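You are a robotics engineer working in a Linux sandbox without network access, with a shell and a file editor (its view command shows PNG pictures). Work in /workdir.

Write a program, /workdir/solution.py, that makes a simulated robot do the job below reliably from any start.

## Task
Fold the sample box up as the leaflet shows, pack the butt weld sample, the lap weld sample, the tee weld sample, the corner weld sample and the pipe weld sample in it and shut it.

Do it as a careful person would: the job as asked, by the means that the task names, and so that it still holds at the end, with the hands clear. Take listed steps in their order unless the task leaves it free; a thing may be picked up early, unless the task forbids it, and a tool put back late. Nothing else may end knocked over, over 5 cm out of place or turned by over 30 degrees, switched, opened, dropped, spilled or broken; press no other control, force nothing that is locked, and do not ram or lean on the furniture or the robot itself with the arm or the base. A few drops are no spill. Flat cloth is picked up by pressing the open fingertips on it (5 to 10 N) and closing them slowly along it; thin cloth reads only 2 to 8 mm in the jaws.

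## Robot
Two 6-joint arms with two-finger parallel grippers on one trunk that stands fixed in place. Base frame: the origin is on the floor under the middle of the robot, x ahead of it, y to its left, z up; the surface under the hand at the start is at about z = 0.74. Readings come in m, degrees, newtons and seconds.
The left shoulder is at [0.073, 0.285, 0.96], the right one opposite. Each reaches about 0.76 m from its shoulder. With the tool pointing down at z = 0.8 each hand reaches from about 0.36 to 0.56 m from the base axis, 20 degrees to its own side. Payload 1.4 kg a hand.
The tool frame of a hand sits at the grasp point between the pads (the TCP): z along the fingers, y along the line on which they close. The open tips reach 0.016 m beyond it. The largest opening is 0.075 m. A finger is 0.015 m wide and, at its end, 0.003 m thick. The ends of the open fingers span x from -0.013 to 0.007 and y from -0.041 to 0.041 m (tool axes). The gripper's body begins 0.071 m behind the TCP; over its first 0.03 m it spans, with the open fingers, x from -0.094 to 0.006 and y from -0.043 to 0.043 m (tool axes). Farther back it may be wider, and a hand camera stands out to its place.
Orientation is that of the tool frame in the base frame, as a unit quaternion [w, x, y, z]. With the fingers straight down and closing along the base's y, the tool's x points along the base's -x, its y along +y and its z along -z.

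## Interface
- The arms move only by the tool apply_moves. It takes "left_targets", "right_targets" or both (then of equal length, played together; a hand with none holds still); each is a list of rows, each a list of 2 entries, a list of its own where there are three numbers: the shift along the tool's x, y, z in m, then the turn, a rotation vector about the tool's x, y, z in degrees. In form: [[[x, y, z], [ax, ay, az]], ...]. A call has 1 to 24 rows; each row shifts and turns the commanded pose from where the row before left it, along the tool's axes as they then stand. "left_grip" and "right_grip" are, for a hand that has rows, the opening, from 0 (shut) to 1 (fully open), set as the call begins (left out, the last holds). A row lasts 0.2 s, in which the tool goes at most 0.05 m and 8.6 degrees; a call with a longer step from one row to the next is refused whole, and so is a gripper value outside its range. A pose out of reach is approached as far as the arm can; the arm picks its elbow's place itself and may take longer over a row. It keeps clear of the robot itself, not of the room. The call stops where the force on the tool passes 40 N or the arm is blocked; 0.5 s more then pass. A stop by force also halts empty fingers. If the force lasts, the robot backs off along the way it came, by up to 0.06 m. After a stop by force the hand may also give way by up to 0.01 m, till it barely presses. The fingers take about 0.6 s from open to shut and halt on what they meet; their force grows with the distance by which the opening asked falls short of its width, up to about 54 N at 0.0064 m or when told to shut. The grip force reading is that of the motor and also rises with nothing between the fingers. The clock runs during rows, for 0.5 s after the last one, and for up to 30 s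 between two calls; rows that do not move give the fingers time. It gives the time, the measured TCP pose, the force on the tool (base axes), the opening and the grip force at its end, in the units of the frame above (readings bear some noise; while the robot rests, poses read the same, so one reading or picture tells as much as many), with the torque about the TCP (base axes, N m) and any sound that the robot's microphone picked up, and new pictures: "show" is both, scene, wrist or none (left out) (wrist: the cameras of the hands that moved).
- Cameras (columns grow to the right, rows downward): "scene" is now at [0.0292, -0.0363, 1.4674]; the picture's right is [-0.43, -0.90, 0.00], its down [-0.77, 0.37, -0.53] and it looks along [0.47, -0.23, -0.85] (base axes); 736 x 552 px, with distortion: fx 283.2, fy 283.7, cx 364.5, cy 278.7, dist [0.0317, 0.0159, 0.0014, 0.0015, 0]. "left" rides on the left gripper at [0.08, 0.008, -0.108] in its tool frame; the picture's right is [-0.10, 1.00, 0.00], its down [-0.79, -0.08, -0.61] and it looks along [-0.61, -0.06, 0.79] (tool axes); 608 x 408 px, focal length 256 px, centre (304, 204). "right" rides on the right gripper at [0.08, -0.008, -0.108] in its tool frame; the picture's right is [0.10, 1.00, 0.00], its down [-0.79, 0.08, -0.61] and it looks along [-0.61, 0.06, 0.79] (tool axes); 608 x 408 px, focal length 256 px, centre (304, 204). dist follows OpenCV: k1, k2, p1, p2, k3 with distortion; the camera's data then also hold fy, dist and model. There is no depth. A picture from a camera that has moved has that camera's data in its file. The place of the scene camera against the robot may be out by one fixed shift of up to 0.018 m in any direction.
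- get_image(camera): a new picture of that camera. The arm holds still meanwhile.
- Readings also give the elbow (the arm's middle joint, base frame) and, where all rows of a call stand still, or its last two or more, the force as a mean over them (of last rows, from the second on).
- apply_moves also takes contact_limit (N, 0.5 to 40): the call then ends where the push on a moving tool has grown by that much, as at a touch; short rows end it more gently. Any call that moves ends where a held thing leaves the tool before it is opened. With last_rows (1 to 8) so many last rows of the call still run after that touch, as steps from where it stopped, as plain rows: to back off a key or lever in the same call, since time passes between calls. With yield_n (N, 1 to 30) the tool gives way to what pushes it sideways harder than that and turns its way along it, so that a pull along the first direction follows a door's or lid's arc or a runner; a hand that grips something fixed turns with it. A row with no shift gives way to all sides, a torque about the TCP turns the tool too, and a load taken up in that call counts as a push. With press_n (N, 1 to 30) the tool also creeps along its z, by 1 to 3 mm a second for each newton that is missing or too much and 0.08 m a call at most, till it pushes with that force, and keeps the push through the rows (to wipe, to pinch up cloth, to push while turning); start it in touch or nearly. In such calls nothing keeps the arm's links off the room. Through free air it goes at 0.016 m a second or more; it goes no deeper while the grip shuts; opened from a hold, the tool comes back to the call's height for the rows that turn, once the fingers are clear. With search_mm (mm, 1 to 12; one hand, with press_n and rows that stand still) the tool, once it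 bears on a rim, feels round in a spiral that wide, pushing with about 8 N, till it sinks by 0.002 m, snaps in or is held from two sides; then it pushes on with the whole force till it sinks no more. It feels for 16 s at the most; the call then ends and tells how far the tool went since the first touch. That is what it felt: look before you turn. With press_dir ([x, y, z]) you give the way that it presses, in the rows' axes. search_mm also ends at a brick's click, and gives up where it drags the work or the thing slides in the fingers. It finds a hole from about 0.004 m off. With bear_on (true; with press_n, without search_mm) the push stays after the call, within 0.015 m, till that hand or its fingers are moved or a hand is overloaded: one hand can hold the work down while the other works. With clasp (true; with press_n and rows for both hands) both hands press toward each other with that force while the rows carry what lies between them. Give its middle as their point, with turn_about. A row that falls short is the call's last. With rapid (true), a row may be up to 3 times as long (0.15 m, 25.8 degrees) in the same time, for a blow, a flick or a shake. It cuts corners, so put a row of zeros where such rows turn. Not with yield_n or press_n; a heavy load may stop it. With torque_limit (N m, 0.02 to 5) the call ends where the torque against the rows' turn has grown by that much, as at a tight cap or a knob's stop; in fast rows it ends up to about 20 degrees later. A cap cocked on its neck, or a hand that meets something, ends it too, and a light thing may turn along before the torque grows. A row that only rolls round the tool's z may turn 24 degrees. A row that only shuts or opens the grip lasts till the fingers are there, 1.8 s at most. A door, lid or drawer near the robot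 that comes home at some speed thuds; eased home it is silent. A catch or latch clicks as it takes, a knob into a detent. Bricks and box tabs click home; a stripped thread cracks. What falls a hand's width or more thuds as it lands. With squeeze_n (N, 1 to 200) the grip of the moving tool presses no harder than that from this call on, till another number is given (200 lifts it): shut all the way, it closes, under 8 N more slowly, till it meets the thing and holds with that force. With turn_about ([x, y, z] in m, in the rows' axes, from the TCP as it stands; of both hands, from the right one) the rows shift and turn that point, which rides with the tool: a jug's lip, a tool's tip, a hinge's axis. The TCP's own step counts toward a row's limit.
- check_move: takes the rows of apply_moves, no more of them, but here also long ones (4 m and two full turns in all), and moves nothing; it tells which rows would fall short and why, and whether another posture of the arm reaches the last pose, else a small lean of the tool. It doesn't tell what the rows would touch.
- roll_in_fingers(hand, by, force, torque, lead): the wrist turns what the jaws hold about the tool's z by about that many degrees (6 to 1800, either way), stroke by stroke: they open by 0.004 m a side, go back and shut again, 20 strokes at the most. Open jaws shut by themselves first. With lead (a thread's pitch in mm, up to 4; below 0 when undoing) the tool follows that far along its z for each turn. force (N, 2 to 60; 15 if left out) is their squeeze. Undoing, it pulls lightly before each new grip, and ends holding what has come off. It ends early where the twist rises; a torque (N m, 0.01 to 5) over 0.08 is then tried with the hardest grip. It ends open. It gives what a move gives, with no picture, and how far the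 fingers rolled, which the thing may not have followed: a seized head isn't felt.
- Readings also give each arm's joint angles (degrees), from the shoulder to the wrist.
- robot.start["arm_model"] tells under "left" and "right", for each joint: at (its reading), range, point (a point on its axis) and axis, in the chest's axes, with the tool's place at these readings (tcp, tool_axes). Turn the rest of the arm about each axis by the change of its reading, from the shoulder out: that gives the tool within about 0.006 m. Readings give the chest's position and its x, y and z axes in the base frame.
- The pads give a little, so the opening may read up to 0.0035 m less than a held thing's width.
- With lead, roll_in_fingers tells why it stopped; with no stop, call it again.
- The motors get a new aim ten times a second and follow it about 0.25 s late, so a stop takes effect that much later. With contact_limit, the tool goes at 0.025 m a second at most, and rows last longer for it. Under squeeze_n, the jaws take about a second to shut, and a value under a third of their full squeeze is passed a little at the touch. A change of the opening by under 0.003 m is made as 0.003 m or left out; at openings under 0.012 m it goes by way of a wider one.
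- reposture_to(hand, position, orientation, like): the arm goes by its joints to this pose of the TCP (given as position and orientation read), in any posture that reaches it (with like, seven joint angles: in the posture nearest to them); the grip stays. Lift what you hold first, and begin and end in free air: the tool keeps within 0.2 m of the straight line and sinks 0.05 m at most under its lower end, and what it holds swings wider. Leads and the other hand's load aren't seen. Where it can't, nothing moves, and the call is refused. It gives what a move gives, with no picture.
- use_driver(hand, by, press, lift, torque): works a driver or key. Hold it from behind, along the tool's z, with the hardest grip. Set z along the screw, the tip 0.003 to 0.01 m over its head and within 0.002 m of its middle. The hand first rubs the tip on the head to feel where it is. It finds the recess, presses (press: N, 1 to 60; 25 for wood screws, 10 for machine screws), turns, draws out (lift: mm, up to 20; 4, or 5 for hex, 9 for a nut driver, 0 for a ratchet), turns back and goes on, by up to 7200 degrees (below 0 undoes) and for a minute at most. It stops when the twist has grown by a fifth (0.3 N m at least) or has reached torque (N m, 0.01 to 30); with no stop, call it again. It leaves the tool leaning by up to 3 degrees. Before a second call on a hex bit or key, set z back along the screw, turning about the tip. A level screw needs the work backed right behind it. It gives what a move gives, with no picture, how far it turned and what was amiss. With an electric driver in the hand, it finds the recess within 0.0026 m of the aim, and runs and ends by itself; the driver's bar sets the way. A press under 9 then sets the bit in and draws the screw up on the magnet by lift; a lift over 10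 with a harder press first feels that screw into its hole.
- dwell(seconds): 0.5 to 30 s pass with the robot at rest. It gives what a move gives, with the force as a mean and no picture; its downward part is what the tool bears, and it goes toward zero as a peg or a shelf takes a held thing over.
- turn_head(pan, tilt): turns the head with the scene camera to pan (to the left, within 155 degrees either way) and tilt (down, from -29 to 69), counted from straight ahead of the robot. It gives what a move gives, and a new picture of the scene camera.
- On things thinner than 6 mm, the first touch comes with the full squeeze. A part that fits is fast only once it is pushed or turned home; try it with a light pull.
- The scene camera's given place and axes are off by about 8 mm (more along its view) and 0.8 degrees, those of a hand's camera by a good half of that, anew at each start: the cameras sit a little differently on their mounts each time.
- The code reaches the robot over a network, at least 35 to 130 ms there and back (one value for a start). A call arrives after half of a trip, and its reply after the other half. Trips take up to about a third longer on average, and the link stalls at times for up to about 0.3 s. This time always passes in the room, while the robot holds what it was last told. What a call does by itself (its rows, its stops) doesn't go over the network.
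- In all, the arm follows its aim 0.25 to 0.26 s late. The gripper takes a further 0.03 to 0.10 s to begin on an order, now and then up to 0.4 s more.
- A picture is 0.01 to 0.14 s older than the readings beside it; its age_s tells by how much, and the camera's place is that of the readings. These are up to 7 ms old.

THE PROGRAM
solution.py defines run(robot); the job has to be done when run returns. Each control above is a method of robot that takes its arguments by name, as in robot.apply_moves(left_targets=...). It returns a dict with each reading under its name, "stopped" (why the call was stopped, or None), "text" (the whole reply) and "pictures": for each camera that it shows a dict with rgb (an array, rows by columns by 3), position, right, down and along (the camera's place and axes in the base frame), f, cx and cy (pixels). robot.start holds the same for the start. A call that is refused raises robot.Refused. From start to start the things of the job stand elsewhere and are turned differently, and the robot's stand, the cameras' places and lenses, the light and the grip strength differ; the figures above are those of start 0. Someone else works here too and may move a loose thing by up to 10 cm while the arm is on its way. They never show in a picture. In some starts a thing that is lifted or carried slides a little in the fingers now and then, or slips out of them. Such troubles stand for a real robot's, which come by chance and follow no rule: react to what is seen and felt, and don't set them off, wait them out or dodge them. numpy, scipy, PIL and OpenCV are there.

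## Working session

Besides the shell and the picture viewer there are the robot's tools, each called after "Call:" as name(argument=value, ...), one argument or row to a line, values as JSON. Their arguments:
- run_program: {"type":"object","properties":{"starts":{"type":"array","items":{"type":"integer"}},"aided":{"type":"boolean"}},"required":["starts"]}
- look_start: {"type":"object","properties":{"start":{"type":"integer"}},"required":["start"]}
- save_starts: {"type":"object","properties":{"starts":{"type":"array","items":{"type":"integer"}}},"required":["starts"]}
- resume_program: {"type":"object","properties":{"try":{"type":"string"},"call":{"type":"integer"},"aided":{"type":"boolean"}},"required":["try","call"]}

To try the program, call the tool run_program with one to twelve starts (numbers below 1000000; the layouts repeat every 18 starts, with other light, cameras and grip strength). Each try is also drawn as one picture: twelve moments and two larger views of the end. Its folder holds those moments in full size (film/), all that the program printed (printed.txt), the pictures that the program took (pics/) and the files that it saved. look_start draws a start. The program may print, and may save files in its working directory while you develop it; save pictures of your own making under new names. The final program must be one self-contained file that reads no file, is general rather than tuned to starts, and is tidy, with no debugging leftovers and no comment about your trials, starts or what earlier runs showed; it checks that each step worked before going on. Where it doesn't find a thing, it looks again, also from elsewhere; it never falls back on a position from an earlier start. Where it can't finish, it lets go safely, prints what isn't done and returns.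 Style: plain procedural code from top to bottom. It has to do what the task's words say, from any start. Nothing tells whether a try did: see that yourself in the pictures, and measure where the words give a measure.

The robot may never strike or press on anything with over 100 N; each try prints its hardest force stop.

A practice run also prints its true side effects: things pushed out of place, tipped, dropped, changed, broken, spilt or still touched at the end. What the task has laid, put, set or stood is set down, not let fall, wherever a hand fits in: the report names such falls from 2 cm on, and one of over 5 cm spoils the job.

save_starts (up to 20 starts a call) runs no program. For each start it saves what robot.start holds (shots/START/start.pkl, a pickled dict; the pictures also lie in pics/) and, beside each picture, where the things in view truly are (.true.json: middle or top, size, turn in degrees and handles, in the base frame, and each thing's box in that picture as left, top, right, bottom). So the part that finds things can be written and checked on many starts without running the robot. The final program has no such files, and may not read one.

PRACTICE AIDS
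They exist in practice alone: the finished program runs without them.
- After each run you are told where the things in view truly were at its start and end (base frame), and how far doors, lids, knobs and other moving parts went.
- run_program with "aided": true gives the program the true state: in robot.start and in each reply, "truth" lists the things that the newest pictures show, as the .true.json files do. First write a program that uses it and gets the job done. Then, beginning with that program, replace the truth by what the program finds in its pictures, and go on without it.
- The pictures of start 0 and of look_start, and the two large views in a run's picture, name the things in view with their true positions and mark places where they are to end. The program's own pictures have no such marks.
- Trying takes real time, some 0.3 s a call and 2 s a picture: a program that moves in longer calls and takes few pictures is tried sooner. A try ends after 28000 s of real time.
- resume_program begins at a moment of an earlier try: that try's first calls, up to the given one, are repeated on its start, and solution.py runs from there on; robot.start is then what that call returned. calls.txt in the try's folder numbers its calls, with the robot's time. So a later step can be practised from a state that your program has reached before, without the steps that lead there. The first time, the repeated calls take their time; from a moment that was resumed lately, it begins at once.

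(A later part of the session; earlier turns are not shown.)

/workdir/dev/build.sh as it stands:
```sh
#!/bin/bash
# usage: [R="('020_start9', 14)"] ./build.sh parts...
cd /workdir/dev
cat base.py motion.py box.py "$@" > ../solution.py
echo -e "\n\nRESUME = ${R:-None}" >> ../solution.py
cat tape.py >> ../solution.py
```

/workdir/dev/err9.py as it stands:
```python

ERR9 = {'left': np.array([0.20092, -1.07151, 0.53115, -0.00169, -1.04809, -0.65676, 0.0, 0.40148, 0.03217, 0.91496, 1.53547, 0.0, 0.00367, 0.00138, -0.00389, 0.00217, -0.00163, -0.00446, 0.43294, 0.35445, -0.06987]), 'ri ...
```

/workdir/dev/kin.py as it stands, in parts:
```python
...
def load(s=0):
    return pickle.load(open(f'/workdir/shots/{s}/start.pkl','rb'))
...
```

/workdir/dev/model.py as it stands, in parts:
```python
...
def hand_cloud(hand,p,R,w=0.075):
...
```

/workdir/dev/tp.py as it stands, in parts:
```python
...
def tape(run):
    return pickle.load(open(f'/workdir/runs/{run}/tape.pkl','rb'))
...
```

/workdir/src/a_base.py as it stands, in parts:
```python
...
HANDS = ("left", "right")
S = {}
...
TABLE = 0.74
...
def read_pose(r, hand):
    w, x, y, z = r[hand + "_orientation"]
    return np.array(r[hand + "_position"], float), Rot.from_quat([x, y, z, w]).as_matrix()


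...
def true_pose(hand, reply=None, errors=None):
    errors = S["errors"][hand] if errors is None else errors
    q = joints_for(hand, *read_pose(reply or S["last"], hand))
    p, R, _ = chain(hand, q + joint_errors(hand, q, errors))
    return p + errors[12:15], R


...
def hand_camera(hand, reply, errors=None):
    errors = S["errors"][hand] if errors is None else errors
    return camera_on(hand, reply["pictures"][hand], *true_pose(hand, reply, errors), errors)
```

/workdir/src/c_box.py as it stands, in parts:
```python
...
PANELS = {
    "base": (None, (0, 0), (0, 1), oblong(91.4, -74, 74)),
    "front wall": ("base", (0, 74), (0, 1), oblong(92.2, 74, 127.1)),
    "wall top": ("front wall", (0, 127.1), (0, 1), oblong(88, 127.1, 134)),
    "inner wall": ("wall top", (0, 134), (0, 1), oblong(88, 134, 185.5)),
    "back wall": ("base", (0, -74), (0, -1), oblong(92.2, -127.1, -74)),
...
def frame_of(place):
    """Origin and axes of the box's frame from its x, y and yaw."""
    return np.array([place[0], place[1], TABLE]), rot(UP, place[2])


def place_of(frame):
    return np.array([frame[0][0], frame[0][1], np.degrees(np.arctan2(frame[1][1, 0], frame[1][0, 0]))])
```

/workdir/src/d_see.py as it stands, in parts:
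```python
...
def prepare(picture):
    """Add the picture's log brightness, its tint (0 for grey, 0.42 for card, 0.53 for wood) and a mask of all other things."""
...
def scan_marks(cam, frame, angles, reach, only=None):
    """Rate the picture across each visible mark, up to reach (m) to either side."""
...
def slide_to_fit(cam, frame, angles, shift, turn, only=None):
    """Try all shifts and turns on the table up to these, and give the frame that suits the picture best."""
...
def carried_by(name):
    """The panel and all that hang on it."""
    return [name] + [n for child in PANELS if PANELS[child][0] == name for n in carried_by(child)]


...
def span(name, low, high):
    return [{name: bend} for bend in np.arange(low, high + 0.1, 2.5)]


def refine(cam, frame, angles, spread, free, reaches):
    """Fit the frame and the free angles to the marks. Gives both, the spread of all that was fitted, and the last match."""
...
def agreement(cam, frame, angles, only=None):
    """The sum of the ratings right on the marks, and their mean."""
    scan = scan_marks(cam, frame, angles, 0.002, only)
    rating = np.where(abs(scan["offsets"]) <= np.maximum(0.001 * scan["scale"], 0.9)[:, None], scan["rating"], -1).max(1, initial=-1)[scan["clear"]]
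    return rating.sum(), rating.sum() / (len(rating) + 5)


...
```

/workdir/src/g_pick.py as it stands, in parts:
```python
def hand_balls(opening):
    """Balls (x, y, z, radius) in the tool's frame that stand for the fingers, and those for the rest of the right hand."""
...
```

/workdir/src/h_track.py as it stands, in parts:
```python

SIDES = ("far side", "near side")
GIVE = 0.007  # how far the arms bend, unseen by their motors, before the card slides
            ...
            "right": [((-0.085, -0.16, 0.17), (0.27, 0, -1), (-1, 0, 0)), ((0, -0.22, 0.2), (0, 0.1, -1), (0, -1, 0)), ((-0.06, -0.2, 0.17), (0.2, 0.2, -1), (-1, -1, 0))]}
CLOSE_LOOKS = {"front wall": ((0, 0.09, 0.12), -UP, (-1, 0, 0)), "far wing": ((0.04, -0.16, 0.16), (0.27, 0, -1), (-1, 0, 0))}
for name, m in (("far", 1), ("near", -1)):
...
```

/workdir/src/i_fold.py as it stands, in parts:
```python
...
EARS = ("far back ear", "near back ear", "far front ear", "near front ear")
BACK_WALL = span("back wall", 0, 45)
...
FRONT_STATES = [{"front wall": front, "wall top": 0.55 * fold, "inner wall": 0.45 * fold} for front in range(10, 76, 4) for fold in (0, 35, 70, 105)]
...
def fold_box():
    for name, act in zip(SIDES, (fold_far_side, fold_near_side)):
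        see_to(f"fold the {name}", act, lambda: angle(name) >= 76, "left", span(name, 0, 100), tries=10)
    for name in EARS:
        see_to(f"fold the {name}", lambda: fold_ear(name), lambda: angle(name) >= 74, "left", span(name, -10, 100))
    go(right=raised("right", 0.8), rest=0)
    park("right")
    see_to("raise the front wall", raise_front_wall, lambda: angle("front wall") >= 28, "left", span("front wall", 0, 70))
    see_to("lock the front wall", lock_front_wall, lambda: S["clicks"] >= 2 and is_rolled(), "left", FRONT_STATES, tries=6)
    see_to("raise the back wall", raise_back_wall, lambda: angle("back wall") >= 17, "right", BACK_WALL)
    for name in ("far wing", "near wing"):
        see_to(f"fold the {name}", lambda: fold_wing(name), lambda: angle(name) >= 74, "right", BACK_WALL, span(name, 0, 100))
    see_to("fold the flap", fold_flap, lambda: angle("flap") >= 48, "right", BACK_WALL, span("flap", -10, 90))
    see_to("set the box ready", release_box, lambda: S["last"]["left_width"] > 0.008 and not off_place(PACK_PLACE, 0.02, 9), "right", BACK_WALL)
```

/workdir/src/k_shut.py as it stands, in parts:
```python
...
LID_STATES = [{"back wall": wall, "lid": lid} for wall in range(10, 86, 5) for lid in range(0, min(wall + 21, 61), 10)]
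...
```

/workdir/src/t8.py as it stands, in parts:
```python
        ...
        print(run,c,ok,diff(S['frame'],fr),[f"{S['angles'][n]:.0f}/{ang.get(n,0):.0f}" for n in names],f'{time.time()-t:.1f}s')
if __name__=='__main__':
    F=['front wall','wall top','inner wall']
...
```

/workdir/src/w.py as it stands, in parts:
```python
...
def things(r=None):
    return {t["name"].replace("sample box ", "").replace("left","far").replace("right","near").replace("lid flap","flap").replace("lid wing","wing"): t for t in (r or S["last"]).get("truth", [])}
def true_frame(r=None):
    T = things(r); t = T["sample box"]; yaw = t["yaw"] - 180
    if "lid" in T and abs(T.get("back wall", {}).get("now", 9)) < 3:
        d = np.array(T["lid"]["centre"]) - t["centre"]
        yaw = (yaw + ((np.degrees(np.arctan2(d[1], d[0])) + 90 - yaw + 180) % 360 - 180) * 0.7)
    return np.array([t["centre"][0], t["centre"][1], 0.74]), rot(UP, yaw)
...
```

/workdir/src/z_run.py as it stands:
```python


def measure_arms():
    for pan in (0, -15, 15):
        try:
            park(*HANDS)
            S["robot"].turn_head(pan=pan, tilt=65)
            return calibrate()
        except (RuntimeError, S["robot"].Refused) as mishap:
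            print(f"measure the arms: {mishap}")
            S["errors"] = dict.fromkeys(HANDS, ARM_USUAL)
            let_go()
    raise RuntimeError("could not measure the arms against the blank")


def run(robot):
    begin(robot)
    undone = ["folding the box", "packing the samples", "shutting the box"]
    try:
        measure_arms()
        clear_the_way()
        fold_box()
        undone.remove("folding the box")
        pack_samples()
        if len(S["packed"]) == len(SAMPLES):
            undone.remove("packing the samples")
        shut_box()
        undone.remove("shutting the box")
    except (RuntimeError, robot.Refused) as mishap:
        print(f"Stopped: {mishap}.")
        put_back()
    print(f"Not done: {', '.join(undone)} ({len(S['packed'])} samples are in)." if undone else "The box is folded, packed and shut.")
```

```bash
cd /workdir/src; cat > mkset.py <<'E'
exec(open('/workdir/src/w.py').read())
out=[]
for run in sorted(os.path.basename(d) for d in glob.glob('/workdir/runs/05[2-8]*')):
    if not os.path.exists(f'/workdir/runs/{run}/cal.pkl'): continue
    cal=pickle.load(open(f'/workdir/runs/{run}/cal.pkl','rb')); S.update(cal)
    st,calls=tape(run); ang={}; fr=None; n0=len(out)
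    for i,(n,r) in enumerate(calls):
        if not isinstance(r,dict): continue
        T=things(r); ang.update({n:t['now'] for n,t in T.items() if n in PANELS and 'now' in t})
        if 'sample box' in T: fr=true_frame(r); tilt=T['sample box']['tilt']
        for k in HANDS:
            if k in (r.get('pictures') or {}) and i>45 and fr is not None and tilt<3 and 'sample box' in T and (k=='left' or ang.get('back wall',0)>10):
                cam=hand_camera(k,r)
                if k=='right' and cam['position'][1]<-0.22: continue
                if k=='right' and cam['position'][0]>0.45: continue
                cam={a:b for a,b in cam.items() if a not in('log','tint','hidden')}
                cam['rgb']=cv2.imencode('.png',cam['rgb'])[1]
                out.append(dict(run=run,call=i+1,hand=k,cam=cam,frame=fr,ang=dict(ang)))
    print(run,len(out)-n0,flush=True)
pickle.dump(out,open('/workdir/dev/set.pkl','wb'))
E
time python3 mkset.py | tr '\n' ' '; ls -la ../dev/set.pkl
```

```text
052_start9 37 053_start16 24 053_start9 26 054_start16 31 054_start9 26 055_start16 51 055_start9 80 056_start9 0 057_start9 0 058_start0 37 058_start1 29 058_start10 37 058_start12 38 058_start13 28 058_start14 33 058_start17 42 058_start2 40 058_start4 45 058_start6 48 058_start7 30 058_start8 36 -rw-r--r-- 1 agent agent 253771874 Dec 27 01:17 ../dev/set.pkl
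real	0m8.205s
user	0m6.559s
sys	0m1.423s
```

```bash
cd /workdir/src; cat > ev.py <<'E'
exec(open('/workdir/src/w.py').read())
def load():
    D=pickle.load(open('/workdir/dev/set.pkl','rb'))
    return D
def cam_of(d):
    return prepare(dict(d['cam'],rgb=cv2.imdecode(d['cam']['rgb'],1)))
def tests(d):
    a=d['ang']; g=lambda n:a.get(n,0); T=[]
    if d['hand']=='left':
        if g('back wall')>10: return []
        if g('front wall')>20: T.append(('front',FRONT_STATES))
        elif max(g(n) for n in EARS)>20:
            n=[n for n in EARS if g(n)>20][-1]; T.append((n,span(n,-10,100)))
        elif g('far side')<70: T.append(('far side',span('far side',0,80)))
        else: T.append(('near side',span('near side',0,100)))
    elif g('back wall')<45:
        T.append(('back wall',BACK_WALL))
        if g('flap')>20: T.append(('flap',span('flap',-10,90)))
        elif g('near wing')>20: T.append(('near wing',span('near wing',0,100)))
        else: T.append(('far wing',span('far wing',0,100)))
    else: T.append(('lid',LID_STATES))
    return T
def variants(scan):
    if not len(scan['rating']): return np.zeros(NV)
    r,c=scan['rating'],scan['clear']
    near=np.exp(-0.5*(scan['offsets']/np.maximum(0.0025*scan['scale'],1.2)[:,None])**2)
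    def pk(r): return ((r+0.5)*near-0.5).max(1)
    s2=gaussian_filter1d(r,2,axis=0)
    cl=lambda r: maximum_filter1d(r,9,axis=1).mean(1)
    return np.array([v[c].sum() for v in (pk(r),pk(s2),pk(r)-0.2,pk(s2)-0.1,pk(s2)-0.2,pk(s2)-cl(s2),pk(s2)-0.5*np.maximum(cl(s2),0)-0.1,pk(r)-np.maximum(cl(r),0))])
NV=8
if __name__=='__main__':
    D=load(); part=int(sys.argv[1]); res=[]
    for k,d in list(enumerate(D))[part::2]:
        T=tests(d)
        if not T: continue
        cam=cam_of(d); ang=d['ang']
        f=slide_to_fit(cam,d['frame'],ang,0.018,2); f=refine(cam,f,ang,[0.005,0.005,0.002,0.7,0.7,2],[],(0.003,0.002,0.0012))[0]
        q=agreement(cam,f,ang)
        if q[0]<50: continue
        f0=(f[0]*[1,1,0]+[0,0,TABLE],frame_of(place_of(f))[1])
        for name,options in T:
            steady=[n for n in PANELS if not any(n in carried_by(l) for l in options[0])]
            f1=slide_to_fit(cam,f0,ang,0.009,3,steady)
            sc=np.array([variants(scan_marks(cam,f1,{**ang,**o},0.008)) for o in options])
            res.append((k,name,sc,f,q))
    pickle.dump(res,open(f'/workdir/dev/ev{part}.pkl','wb'))
E
(time OMP_NUM_THREADS=1 python3 ev.py 0) > /tmp/e0 2>&1 & OMP_NUM_THREADS=1 python3 ev.py 1; wait; cat /tmp/e0
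cat > ev2.py <<'E'
exec(open('/workdir/src/ev.py').read().split("if __name__")[0])
D=load(); R=sum((pickle.load(open(f'/workdir/dev/ev{p}.pkl','rb')) for p in (0,1)),[]); R.sort(key=lambda r:r[0])
from collections import defaultdict
bad=defaultdict(lambda:np.zeros(NV+1,int)); L=defaultdict(list)
for k,name,sc,f,q in R:
    d=D[k]; o=dict(tests(d))[name]; a=d['ang']
    def val(x):
        if name=='front': return x.get('front wall',0)+0.3*(x.get('wall top',0)+x.get('inner wall',0))
        if name=='lid': return x.get('back wall',0)+x.get('lid',0)
        return x.get(name,0)
    e=np.array([val(o[i])-val(a) for i in sc.argmax(0)])
    key='ear' if ' ear' in name else name
    bad[key]+=np.r_[abs(e)>(15 if name=='front' else 9),1]
    if (abs(e)>(15 if name=='front' else 9)).any(): L[key].append(f"{k}:{d['run'][1:3]}_{d['run'][9:]}#{d['call']} true {val(a):.0f} {np.int32(e)}")
for k,v in bad.items(): print(k,v)
for key in sys.argv[1:]: print(key,*L[key],sep='\n  ')
E
python3 ev2.py
```

```text
real	5m52.406s
user	5m49.435s
sys	0m0.380s
far side [ 14  12  14  12  12   9  12   8 213]
near side [  2   4   2   4   5   5   4   3 165]
ear [ 6  4  6  3  3  6  4  6 94]
front [16  6 18  8 13 28 13 22 74]
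back wall [  1   2   1   2   3  22   1   3 110]
far wing [47 47 46 47 47 33 45 40 64]
near wing [0 0 0 0 0 0 0 0 6]
flap [23 23 23 23 23 23 23 23 40]
lid [ 0  0  0  0  0  1  0  1 13]
```

```bash
cd /workdir/src; python3 ev2.py front flap "far side" ear | tail -n +10 | cut -c1-90 | awk '!/^  /{c=0} {c++; if(c<=17) print}'
```

```text
front
  29:52_9#250 true 38 [ 7 22  7 22 22 34 22 34]
  30:52_9#258 true 40 [24 17  9 17 17 32 32 32]
  31:52_9#270 true 40 [ 1  1  1  1  1 16  1  1]
  108:54_16#216 true 39 [-16   7 -16   7   7  40   7  35]
  109:54_16#224 true 41 [-26   5   5   5   5  28   5  28]
  110:54_16#237 true 39 [-17  -1 -17  -1  -1  13  -1  13]
  111:54_16#245 true 41 [ 5  5  5  5  5 34  5  5]
  112:54_16#258 true 41 [-20   1 -20   1   1  -2   1  -2]
  115:54_16#282 true 21 [ 0  0  0  0  0 20  4  0]
  117:54_16#298 true 22 [ 0  0  0  0  0 16  0  0]
  136:54_9#173 true 39 [ 2  2  2  2  2 33  2 33]
  213:55_9#178 true 39 [-29  -9 -29  -9  -9  -9  -9  -9]
  303:58_0#278 true 143 [ -1  -1  -1  -1  -1 -65  -1  -1]
  364:58_10#206 true 39 [25 25 25 25 25 -1 25 -1]
  365:58_10#217 true 40 [20 20 20 20 20 -2 20 20]
  366:58_10#228 true 39 [-24  -4 -24  -4  -4  -4  -4  -4]
flap
  177:55_16#345 true 60 [-69 -69 -69 -69 -69 -69 -69 -69]
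  179:55_16#357 true 60 [-69 -69 -69 -69 -69 -69 -69 -69]
  180:55_16#370 true 60 [-69 -69 -69 -69 -69 -69 -69 -69]
  181:55_16#383 true 60 [-69 -69 -69 -69 -69 -69 -69 -69]
  182:55_16#398 true 60 [-69 -69 -69 -69 -69 -69 -69 -69]
  222:55_9#267 true 59 [-69 -69 -69 -69 -69 -69 -69 -69]
  223:55_9#279 true 59 [-69 -69 -69 -69 -69 -69 -69 -69]
  224:55_9#291 true 59 [-69 -69 -69 -69 -69 -69 -69 -69]
  225:55_9#303 true 59 [-69 -69 -69 -69 -69 -69 -69 -69]
  227:55_9#319 true 59 [-69 -69 -69 -69 -69 -69 -69 -69]
  409:58_12#308 true 60 [-69 -69 -69 -69 -69 -69 -69 -69]
  410:58_12#320 true 60 [-69 -69 -69 -69 -69 -69 -69 -69]
  411:58_12#335 true 60 [-69 -69 -69 -69 -69 -69 -69 -69]
  412:58_12#347 true 60 [-69 -69 -69 -69 -69 -69 -69 -69]
  413:58_12#361 true 60 [-69 -69 -69 -69 -69 -69 -69 -69]
  512:58_17#341 true 60 [-69 -69 -69 -69 -69 -69 -69 -69]
far side
  44:53_16#135 true 39 [-21   0 -21   0   0   0   0   0]
  68:53_9#96 true 34 [-11   1 -11   1   1   1   1   1]
  69:53_9#97 true 34 [-11 -16 -11 -16 -16 -14 -16 -11]
  94:54_16#116 true 44 [-36 -36 -36 -36 -36   1 -36 -39]
  149:55_16#110 true 22 [ -9 -11  -9 -11 -11 -11 -11  -9]
  150:55_16#111 true 22 [ -6 -19  -6 -19 -19 -19 -19  -6]
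  284:58_0#104 true 34 [-11 -11 -11 -11 -11 -11 -11  -6]
  285:58_0#105 true 34 [-11 -11 -11 -11 -11 -11 -11 -11]
  287:58_0#125 true 38 [-23   0 -23   0   0   0   0   0]
  319:58_1#94 true 36 [-13   1 -13   1   1   1   1 -13]
  382:58_12#86 true 27 [-27 -27 -27 -27 -27 -12 -27 -12]
  383:58_12#87 true 27 [ -7 -14  -7 -14 -14  -7  -9  -7]
  529:58_2#104 true 30 [-12 -12 -12 -12 -12  -7 -12  -7]
  626:58_6#203 true 26 [-16 -16 -16 -16 -16 -11 -16 -11]
  627:58_6#204 true 26 [-26 -26 -26 -26 -26 -24 -24 -24]
  658:58_7#89 true 24 [ -9 -24  -9 -24 -24 -24 -24  -7]
ear
  26:52_9#225 true 84 [  6   6   6   6   6 -83   6   6]
  32:52_9#278 true 83 [12 14 12 14 14 14 14 14]
  33:52_9#286 true 83 [12 12 12 12 12 12 12 12]
  34:52_9#294 true 83 [12  2 12  4  4  4  4 12]
  35:52_9#302 true 83 [12 12 12 12 12 12 12 12]
  36:52_9#310 true 83 [12 12 12  2  2 12 12 12]
  83:53_9#204 true 84 [10  0 10  0  0  0  0 10]
  363:58_10#193 true 84 [  3   3   3   3   3 -84   3   3]
```

```bash
cd /workdir/src; grep -n "samples\|pick\|down\|!!\|pack" ../runs/058_start2/printed.txt | cut -c1-260 | head -24; python3 - <<'E'
exec(open('/workdir/src/w.py').read())
st,c=tape('058_start2')
k=0
for i,(n,r) in enumerate(c):
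    if isinstance(r,dict) and r.get('stopped') and k<3:
        k+=1
        p,R=read_pose(r,'right'); print(i+1,r['stopped'][:150],p,R[:,2].round(2),R[:,0].round(2),r['right_joint angles'],r['right_elbow'],r['right_wrist_force'])
E
```

```text
2:  samples edge -0.576 lap(654,-420,5,y60,q0.85)~10 tee(745,-467,0,y72,q0.84)~10 pipe(388,-350,0,y0,q0.77)~4 butt(431,-418,4,y144,q0.65)~6 corner(441,-540,8,y36,q0.52)~9
43:  pick #295 pipe(384,-351,0,y0,q0.87)~6 {'tilt': 20.0, 'width': 0.033, 'short': 0.0, 'heading': 350.0}
45:  down #301 [0.393 0.149 0.743] 89 20
46:  pick #308 butt(429,-422,4,y144,q0.73)~3 {'tilt': 20.0, 'width': 0.0279, 'short': 0.0, 'heading': 324.0}
48:  down #315 [0.291 0.151 0.743] 89 18
49:  pick #322 lap(650,-422,6,y60,q0.82)~14 {'tilt': 28.0, 'width': 0.0474, 'short': 0.0, 'heading': 330.0}
51:  down #329 [0.379 0.093 0.743] 88 18
52:!! 333 stopped in row 12 (right hand): the arm was blocked; the commanded pose is now the measured one []
53:pack a sample: stopped in row 12 (right hand): the arm was blocked; the commanded pose is now the measured one
54:  samples edge -0.576 tee(745,-466,0,y72,q0.85)~12 corner(442,-540,8,y36,q0.49)~9
55:!! 345 stopped in row 13 (right hand): the arm was blocked (hand on something outside); the commanded pose is now the measured one []
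56:pack a sample: stopped in row 13 (right hand): the arm was blocked (hand on something outside); the commanded pose is now the measured one
57:  samples edge -0.576 tee(744,-466,0,y72,q0.83)~12 corner(441,-540,9,y36,q0.51)~9
58:!! 356 stopped in row 14 (right hand): the arm was blocked; the commanded pose is now the measured one []
59:pack a sample: stopped in row 14 (right hand): the arm was blocked; the commanded pose is now the measured one
60:  samples edge -0.576 tee(746,-467,0,y72,q0.83)~10 corner(440,-542,8,y36,q0.52)~7
61:!! 369 stopped in row 11 (right hand): the arm was blocked (forearm on something outside); the commanded pose is now the measured one []
62:pack a sample: stopped in row 11 (right hand): the arm was blocked (forearm on something outside); the commanded pose is now the measured one
63:  samples edge -0.576 tee(744,-466,0,y72,q0.83)~12 corner(441,-543,8,y36,q0.51)~6
64:!! 382 stopped in row 11 (right hand): the arm was blocked; the commanded pose is now the measured one []
65:pack a sample: stopped in row 11 (right hand): the arm was blocked; the commanded pose is now the measured one
66:  samples edge -0.576 tee(745,-467,0,y72,q0.84)~10 corner(442,-541,8,y36,q0.50)~8
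67:!! 395 stopped in row 12 (right hand): the arm was blocked; the commanded pose is now the measured one []
68:pack a sample: stopped in row 12 (right hand): the arm was blocked; the commanded pose is now the measured one
333 stopped in row 12 (right hand): the arm was blocked; the commanded pose is now the measured one [ 0.4193 -0.5397  0.8529] [ 0.33 -0.05 -0.94] [-0.94  0.01 -0.34] [-33.8, 31.3, 0.0, 93.6, 37.0, 81.8, -31.4] [0.191, -0.3871, 1.186] [0.8, -0.8, 0.2]
345 stopped in row 13 (right hand): the arm was blocked (hand on something outside); the commanded pose is now the measured one [ 0.4368 -0.5401  0.9026] [ 0.1   0.01 -0.99] [-0.97 -0.21 -0.1 ] [-30.0, 45.0, 0.0, 58.9, 71.4, 86.4, -42.3] [0.2389, -0.4029, 1.147] [-0.4, 0.5, -0.4]
356 stopped in row 14 (right hand): the arm was blocked; the commanded pose is now the measured one [ 0.4324 -0.5398  0.8864] [ 0.08  0.02 -1.  ] [-0.97 -0.24 -0.09] [-30.1, 45.2, 0.0, 62.2, 69.0, 86.6, -43.8] [0.2389, -0.4042, 1.1459] [-1.9, 2.2, -0.2]
```

```bash
cd /workdir/dev; sed -n 1,60p model.py; python3 tp.py 058_start2 3s
```

```text
from base import *
def arm_points(hand,p,R):
    q=joints_for(hand,p,R)
    a,sh,el,pi_,yaw,roll=np.radians(q)
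    b=np.array([0.06,0.3 if hand=='left' else -0.3,0.96]); e=np.array([np.cos(a),np.sin(a),0])
    s=b+0.02*e; E=s+0.264*(np.sin(sh)*e+np.cos(sh)*UP)
    W=p-0.1663*R[:,2]-0.044*R[:,0]
    pit=pi_+sh+el-np.pi/2
    d=np.cos(pit)*e-np.sin(pit)*UP; n=np.sin(pit)*e+np.cos(pit)*UP
    return s,E,W-0.074*d,W,d,n

from scipy.spatial.distance import cdist
def _finger(sign,w):
    pts=[]
    for z,x0,t in [(0.016,-0.009,0.003),(0.006,-0.019,0.005),(-0.004,-0.029,0.0075),(-0.014,-0.039,0.010),(-0.024,-0.048,0.013),(-0.034,-0.058,0.016),(-0.044,-0.07,0.02),(-0.055,-0.092,0.026),(-0.071,-0.092,0.026)]:
        for x in np.linspace(x0,0.005,max(2,int((0.005-x0)/0.01)+1)):
            for y in (0,t): pts.append([x,sign*(w/2+y),z,0])
    return pts
def hand_cloud(hand,p,R,w=0.075):
    pts=_finger(1,w)+_finger(-1,w)
    for z in (-0.075,-0.095):
        for x in np.linspace(-0.094,0.006,9):
            for y in np.linspace(-0.047,0.047,9): pts.append([x,y,z,0])
    for z in np.arange(-0.11,-0.2,-0.02): pts.append([-0.044,0,z,0.03])
    s=0.008 if hand=='left' else -0.008
    pts.append([0.08,s,-0.108,0.022])
    for x in np.arange(-0.01,0.07,0.012): pts.append([x,s*(x+0.044)/0.124,-0.108,0.006])
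    pts=np.array(pts); pts[:,:3]=p+pts[:,:3]@R.T
    sh,E,P,W,d,n=arm_points(hand,p,R)
    ex=[np.r_[W+n*t,r] for t,r in ((0.0,0.032),(0.03,0.036),(0.055,0.042))]+[np.r_[P,0.04],np.r_[(P+W)/2+0.03*n,0.035]]
    ex+=[np.r_[P+(E-P)*t,0.04] for t in np.linspace(0.1,1,8)]
    return np.vstack([pts,ex])
def gap(a,b):
    D=cdist(a[:,:3],b[:,:3])-a[:,3:]-b[:,3]
    return D.min(),np.unravel_index(D.argmin(),D.shape)
def body_gap(c):
    dx=c[:,0]-0.15; dz=c[:,2]-0.86
    return (np.where((dx>0)&(dz>0),np.hypot(dx,dz),np.maximum(dx,dz))-c[:,3]).min()
```

View /workdir/runs/058_start2/film.png

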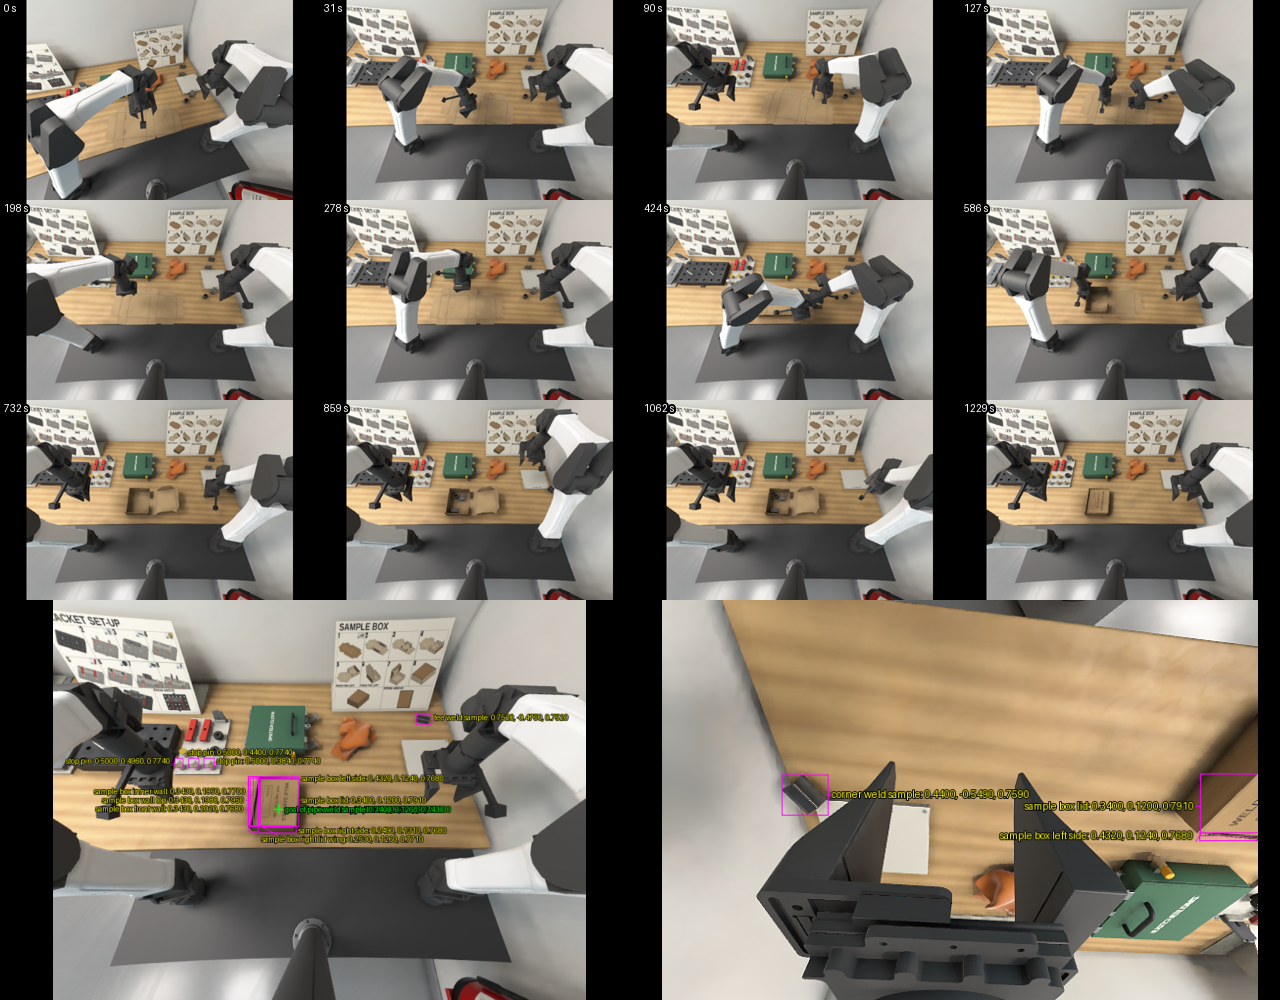

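```bash
cd /workdir/src; python3 - <<'E'
exec(open('/workdir/src/w.py').read())
import model
run='058_start2'; S.update(pickle.load(open(f'/workdir/runs/{run}/cal.pkl','rb')))
st,c=tape(run)
for i,(n,r) in enumerate(c):
    if isinstance(r,dict) and r.get('stopped') and 'blocked' in r['stopped']:
        p,R=true_pose('right',r); cl=model.hand_cloud('right',p,R,r['right_width']); y=cl[:,1]-cl[:,3]; k=y.argmin()
        f,b=hand_balls(r['right_width']); h=np.vstack([f,b]); yy=(p+h[:,:3]@R.T)[:,1]-h[:,3]
        print(i+1,r['stopped'][45:85],p.round(3),'ymin',y.min().round(4),k,len(y),'arm',y[-13:].min().round(4),'balls',yy.min().round(4))
import re
for run in sorted(os.path.basename(d) for d in glob.glob('/workdir/runs/0[456]*')):
    if not os.path.exists(f'/workdir/runs/{run}/tape.pkl'): continue
    st,c=tape(run)
    for i,(n,r) in enumerate(c):
        if isinstance(r,dict) and (r.get('stopped') and 'left the tool' in r['stopped'] or 'thud' in r.get('heard','')): print(run,i+1,(r['stopped'] or '')[:130],r.get('heard'),r['left_width'],r['right_width'])
E
```

```text
333 locked; the commanded pose is now the me [ 0.417 -0.53   0.851] ymin -0.5915 397 408 arm -0.5915 balls -0.591
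345 locked (hand on something outside); the  [ 0.438 -0.533  0.901] ymin -0.5967 219 408 arm -0.593 balls -0.5935
356 locked; the commanded pose is now the me [ 0.433 -0.532  0.885] ymin -0.5965 219 408 arm -0.5928 balls -0.5929
369 locked (forearm on something outside); t [ 0.403 -0.524  0.846] ymin -0.591 397 408 arm -0.591 balls -0.5896
382 locked; the commanded pose is now the me [ 0.406 -0.523  0.847] ymin -0.5907 397 408 arm -0.5907 balls -0.5864
395 locked; the commanded pose is now the me [ 0.419 -0.531  0.851] ymin -0.5914 199 408 arm -0.5914 balls -0.5911
408 locked; the commanded pose is now the me [ 0.416 -0.528  0.85 ] ymin -0.5915 397 408 arm -0.5915 balls -0.5896
420 locked; the commanded pose is now the me [ 0.432 -0.533  0.864] ymin -0.5967 219 408 arm -0.5928 balls -0.593
433 locked; the commanded pose is now the me [ 0.402 -0.517  0.851] ymin -0.5909 397 408 arm -0.5909 balls -0.5815
446 locked; the commanded pose is now the me [ 0.401 -0.521  0.849] ymin -0.591 397 408 arm -0.591 balls -0.5844
459 locked (forearm on something outside); t [ 0.405 -0.524  0.847] ymin -0.5908 181 408 arm -0.5905 balls -0.5901
472 locked (forearm on something outside); t [ 0.405 -0.522  0.848] ymin -0.5909 397 408 arm -0.5909 balls -0.5863
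485 locked (forearm on something outside); t [ 0.407 -0.525  0.848] ymin -0.5911 397 408 arm -0.5911 balls -0.5901
050_start9 95 stopped in row 2 (left hand): the held thing left the tool; the commanded pose is now the measured one None 0.002 0.0
054_start16 123 stopped in row 2 (left hand): the held thing left the tool; the commanded pose is now the measured one None 0.0022 0.0
058_start14 126 stopped in row 1 (left hand): the held thing left the tool; the commanded pose is now the measured one None 0.0024 0.0
```

```bash
cd /workdir/src; cat > moved.py <<'E'
exec(open('/workdir/src/w.py').read())
for d in sorted(glob.glob('/workdir/runs/'+sys.argv[1]+'*')):
    run=os.path.basename(d); st,c=tape(run); last={}; out=''
    for i,(n,r) in enumerate([('s',st)]+c):
        if not isinstance(r,dict): continue
        for k,t in things(r).items():
            if k.endswith('weld sample') or k=='sample box':
                p=np.array(t['centre'])
                if k in last and np.linalg.norm(p-last[k][0])>0.02 and 'right_position' in r:
                    near=min(np.linalg.norm(np.array(q[h+'_position'])-x) for h in HANDS for q,x in ((r,p),(last[k][2],last[k][0])))
                    if near>(0.04 if k!='sample box' else 0.2): out+=f" {k[:6]} #{last[k][1]}-{i} t={r['time_s']:.0f} {last[k][0]}->{p} (hand {near:.2f})"
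                if 'right_position' in r: last[k]=(p,i,r)
    print(run,out)
E
python3 moved.py 05[358]
```

```text
053_start16 
053_start9 
055_start16 
055_start9  corner #354-355 t=886 [0.288 0.171 0.755]->[0.289 0.199 0.755] (hand 0.08) pipe w #354-355 t=886 [0.293 0.114 0.755]->[0.293 0.141 0.755] (hand 0.12) butt w #340-356 t=888 [0.337 0.125 0.751]->[0.341 0.164 0.751] (hand 0.08) lap we #340-356 t=888 [0.382 0.095 0.751]->[0.387 0.135 0.751] (hand 0.09) tee we #339-356 t=888 [0.383 0.155 0.755]->[0.387 0.194 0.755] (hand 0.08) butt w #376-377 t=946 [0.343 0.171 0.751]->[0.343 0.194 0.751] (hand 0.07) lap we #376-377 t=946 [0.389 0.144 0.751]->[0.388 0.165 0.751] (hand 0.11) tee we #376-377 t=946 [0.388 0.203 0.755]->[0.389 0.223 0.755] (hand 0.07) corner #376-377 t=946 [0.29  0.206 0.755]->[0.291 0.231 0.755] (hand 0.07) pipe w #376-377 t=946 [0.295 0.148 0.755]->[0.294 0.172 0.755] (hand 0.10)
058_start0 
058_start1 
058_start10 
058_start12 
058_start13 
058_start14 
058_start17 
058_start2 
058_start4 
058_start6 
058_start7 
058_start8 
```

```bash
cd /workdir/src; ls -la; wc -l [a-n]_*.py z_run.py; cat build.sh
```

```text
total 248
drwxr-xr-x  2 agent agent  4096 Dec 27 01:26 .
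drwxr-xr-x 10 agent agent  4096 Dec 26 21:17 ..
-rw-r--r--  1 agent agent  6040 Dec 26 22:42 a_base.py
-rw-r--r--  1 agent agent  6605 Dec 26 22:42 b_motion.py
-rw-r--r--  1 agent agent   778 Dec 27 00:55 brief.py
-rwxr-xr-x  1 agent agent   243 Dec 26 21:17 build.sh
-rw-r--r--  1 agent agent  2792 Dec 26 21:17 c_box.py
-rw-r--r--  1 agent agent 13625 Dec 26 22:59 d_see.py
-rw-r--r--  1 agent agent  6145 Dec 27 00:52 dev.py
-rw-r--r--  1 agent agent  1903 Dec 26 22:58 dry.py
-rw-r--r--  1 agent agent  6131 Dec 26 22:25 e_calibrate.py
-rw-r--r--  1 agent agent   134 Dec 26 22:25 ed.py
-rw-r--r--  1 agent agent  2296 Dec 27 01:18 ev.py
-rw-r--r--  1 agent agent   961 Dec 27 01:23 ev2.py
-rw-r--r--  1 agent agent  6576 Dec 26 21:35 f_samples.py
-rw-r--r--  1 agent agent  8879 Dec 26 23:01 g_pick.py
-rw-r--r--  1 agent agent  6949 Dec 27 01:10 h_track.py
-rw-r--r--  1 agent agent 16819 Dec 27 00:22 i_fold.py
-rw-r--r--  1 agent agent  4709 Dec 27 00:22 j_pack.py
-rw-r--r--  1 agent agent  3178 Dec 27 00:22 k_shut.py
-rw-r--r--  1 agent agent  1260 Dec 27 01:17 mkset.py
-rw-r--r--  1 agent agent   848 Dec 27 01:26 moved.py
-rwxr-xr-x  1 agent agent   257 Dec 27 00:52 p.sh
-rw-r--r--  1 agent agent   509 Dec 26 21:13 t1.py
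-rw-r--r--  1 agent agent   189 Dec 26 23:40 t10.py
-rw-r--r--  1 agent agent   515 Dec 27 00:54 t11.py
-rw-r--r--  1 agent agent   843 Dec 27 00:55 t12.py
-rw-r--r--  1 agent agent   731 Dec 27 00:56 t13.py
-rw-r--r--  1 agent agent   393 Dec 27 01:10 t14.py
-rw-r--r--  1 agent agent  1454 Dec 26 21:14 t2.py
-rw-r--r--  1 agent agent  1387 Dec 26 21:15 t3.py
-rw-r--r--  1 agent agent  1276 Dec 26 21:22 t4.py
-rw-r--r--  1 agent agent  1149 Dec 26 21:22 t5.py
-rw-r--r--  1 agent agent  1033 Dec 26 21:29 t6.py
-rw-r--r--  1 agent agent  1348 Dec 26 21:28 t7.py
-rw-r--r--  1 agent agent  1327 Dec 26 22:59 t8.py
-rw-r--r--  1 agent agent   325 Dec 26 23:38 t9.py
-rw-r--r--  1 agent agent   547 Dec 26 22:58 v1.py
-rw-r--r--  1 agent agent  2045 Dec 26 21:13 w.py
-rw-r--r--  1 agent agent  1223 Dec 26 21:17 x1.py
-rw-r--r--  1 agent agent   249 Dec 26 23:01 x2.py
-rw-r--r--  1 agent agent  2136 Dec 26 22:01 x3.py
-rw-r--r--  1 agent agent   109 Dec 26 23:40 x4.py
-rw-r--r--  1 agent agent   428 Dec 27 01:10 x5.py
-rw-r--r--  1 agent agent   431 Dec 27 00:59 y_measure.py
-rw-r--r--  1 agent agent  1078 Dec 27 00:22 z_run.py
  157 a_base.py
  148 b_motion.py
   60 c_box.py
  230 d_see.py
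  101 e_calibrate.py
  112 f_samples.py
  160 g_pick.py
  146 h_track.py
  375 i_fold.py
  107 j_pack.py
   69 k_shut.py
   32 z_run.py
 1697 total
#!/bin/bash
# usage: [R="('020_start9', 14)"] ./build.sh extra parts...
cd /workdir/src
cat [a-n]_*.py "$@" > ../solution.py
echo -e "\n\nRESUME = ${R:-None}" >> ../solution.py
cat dev.py >> ../solution.py
python3 -m py_compile ../solution.py
```

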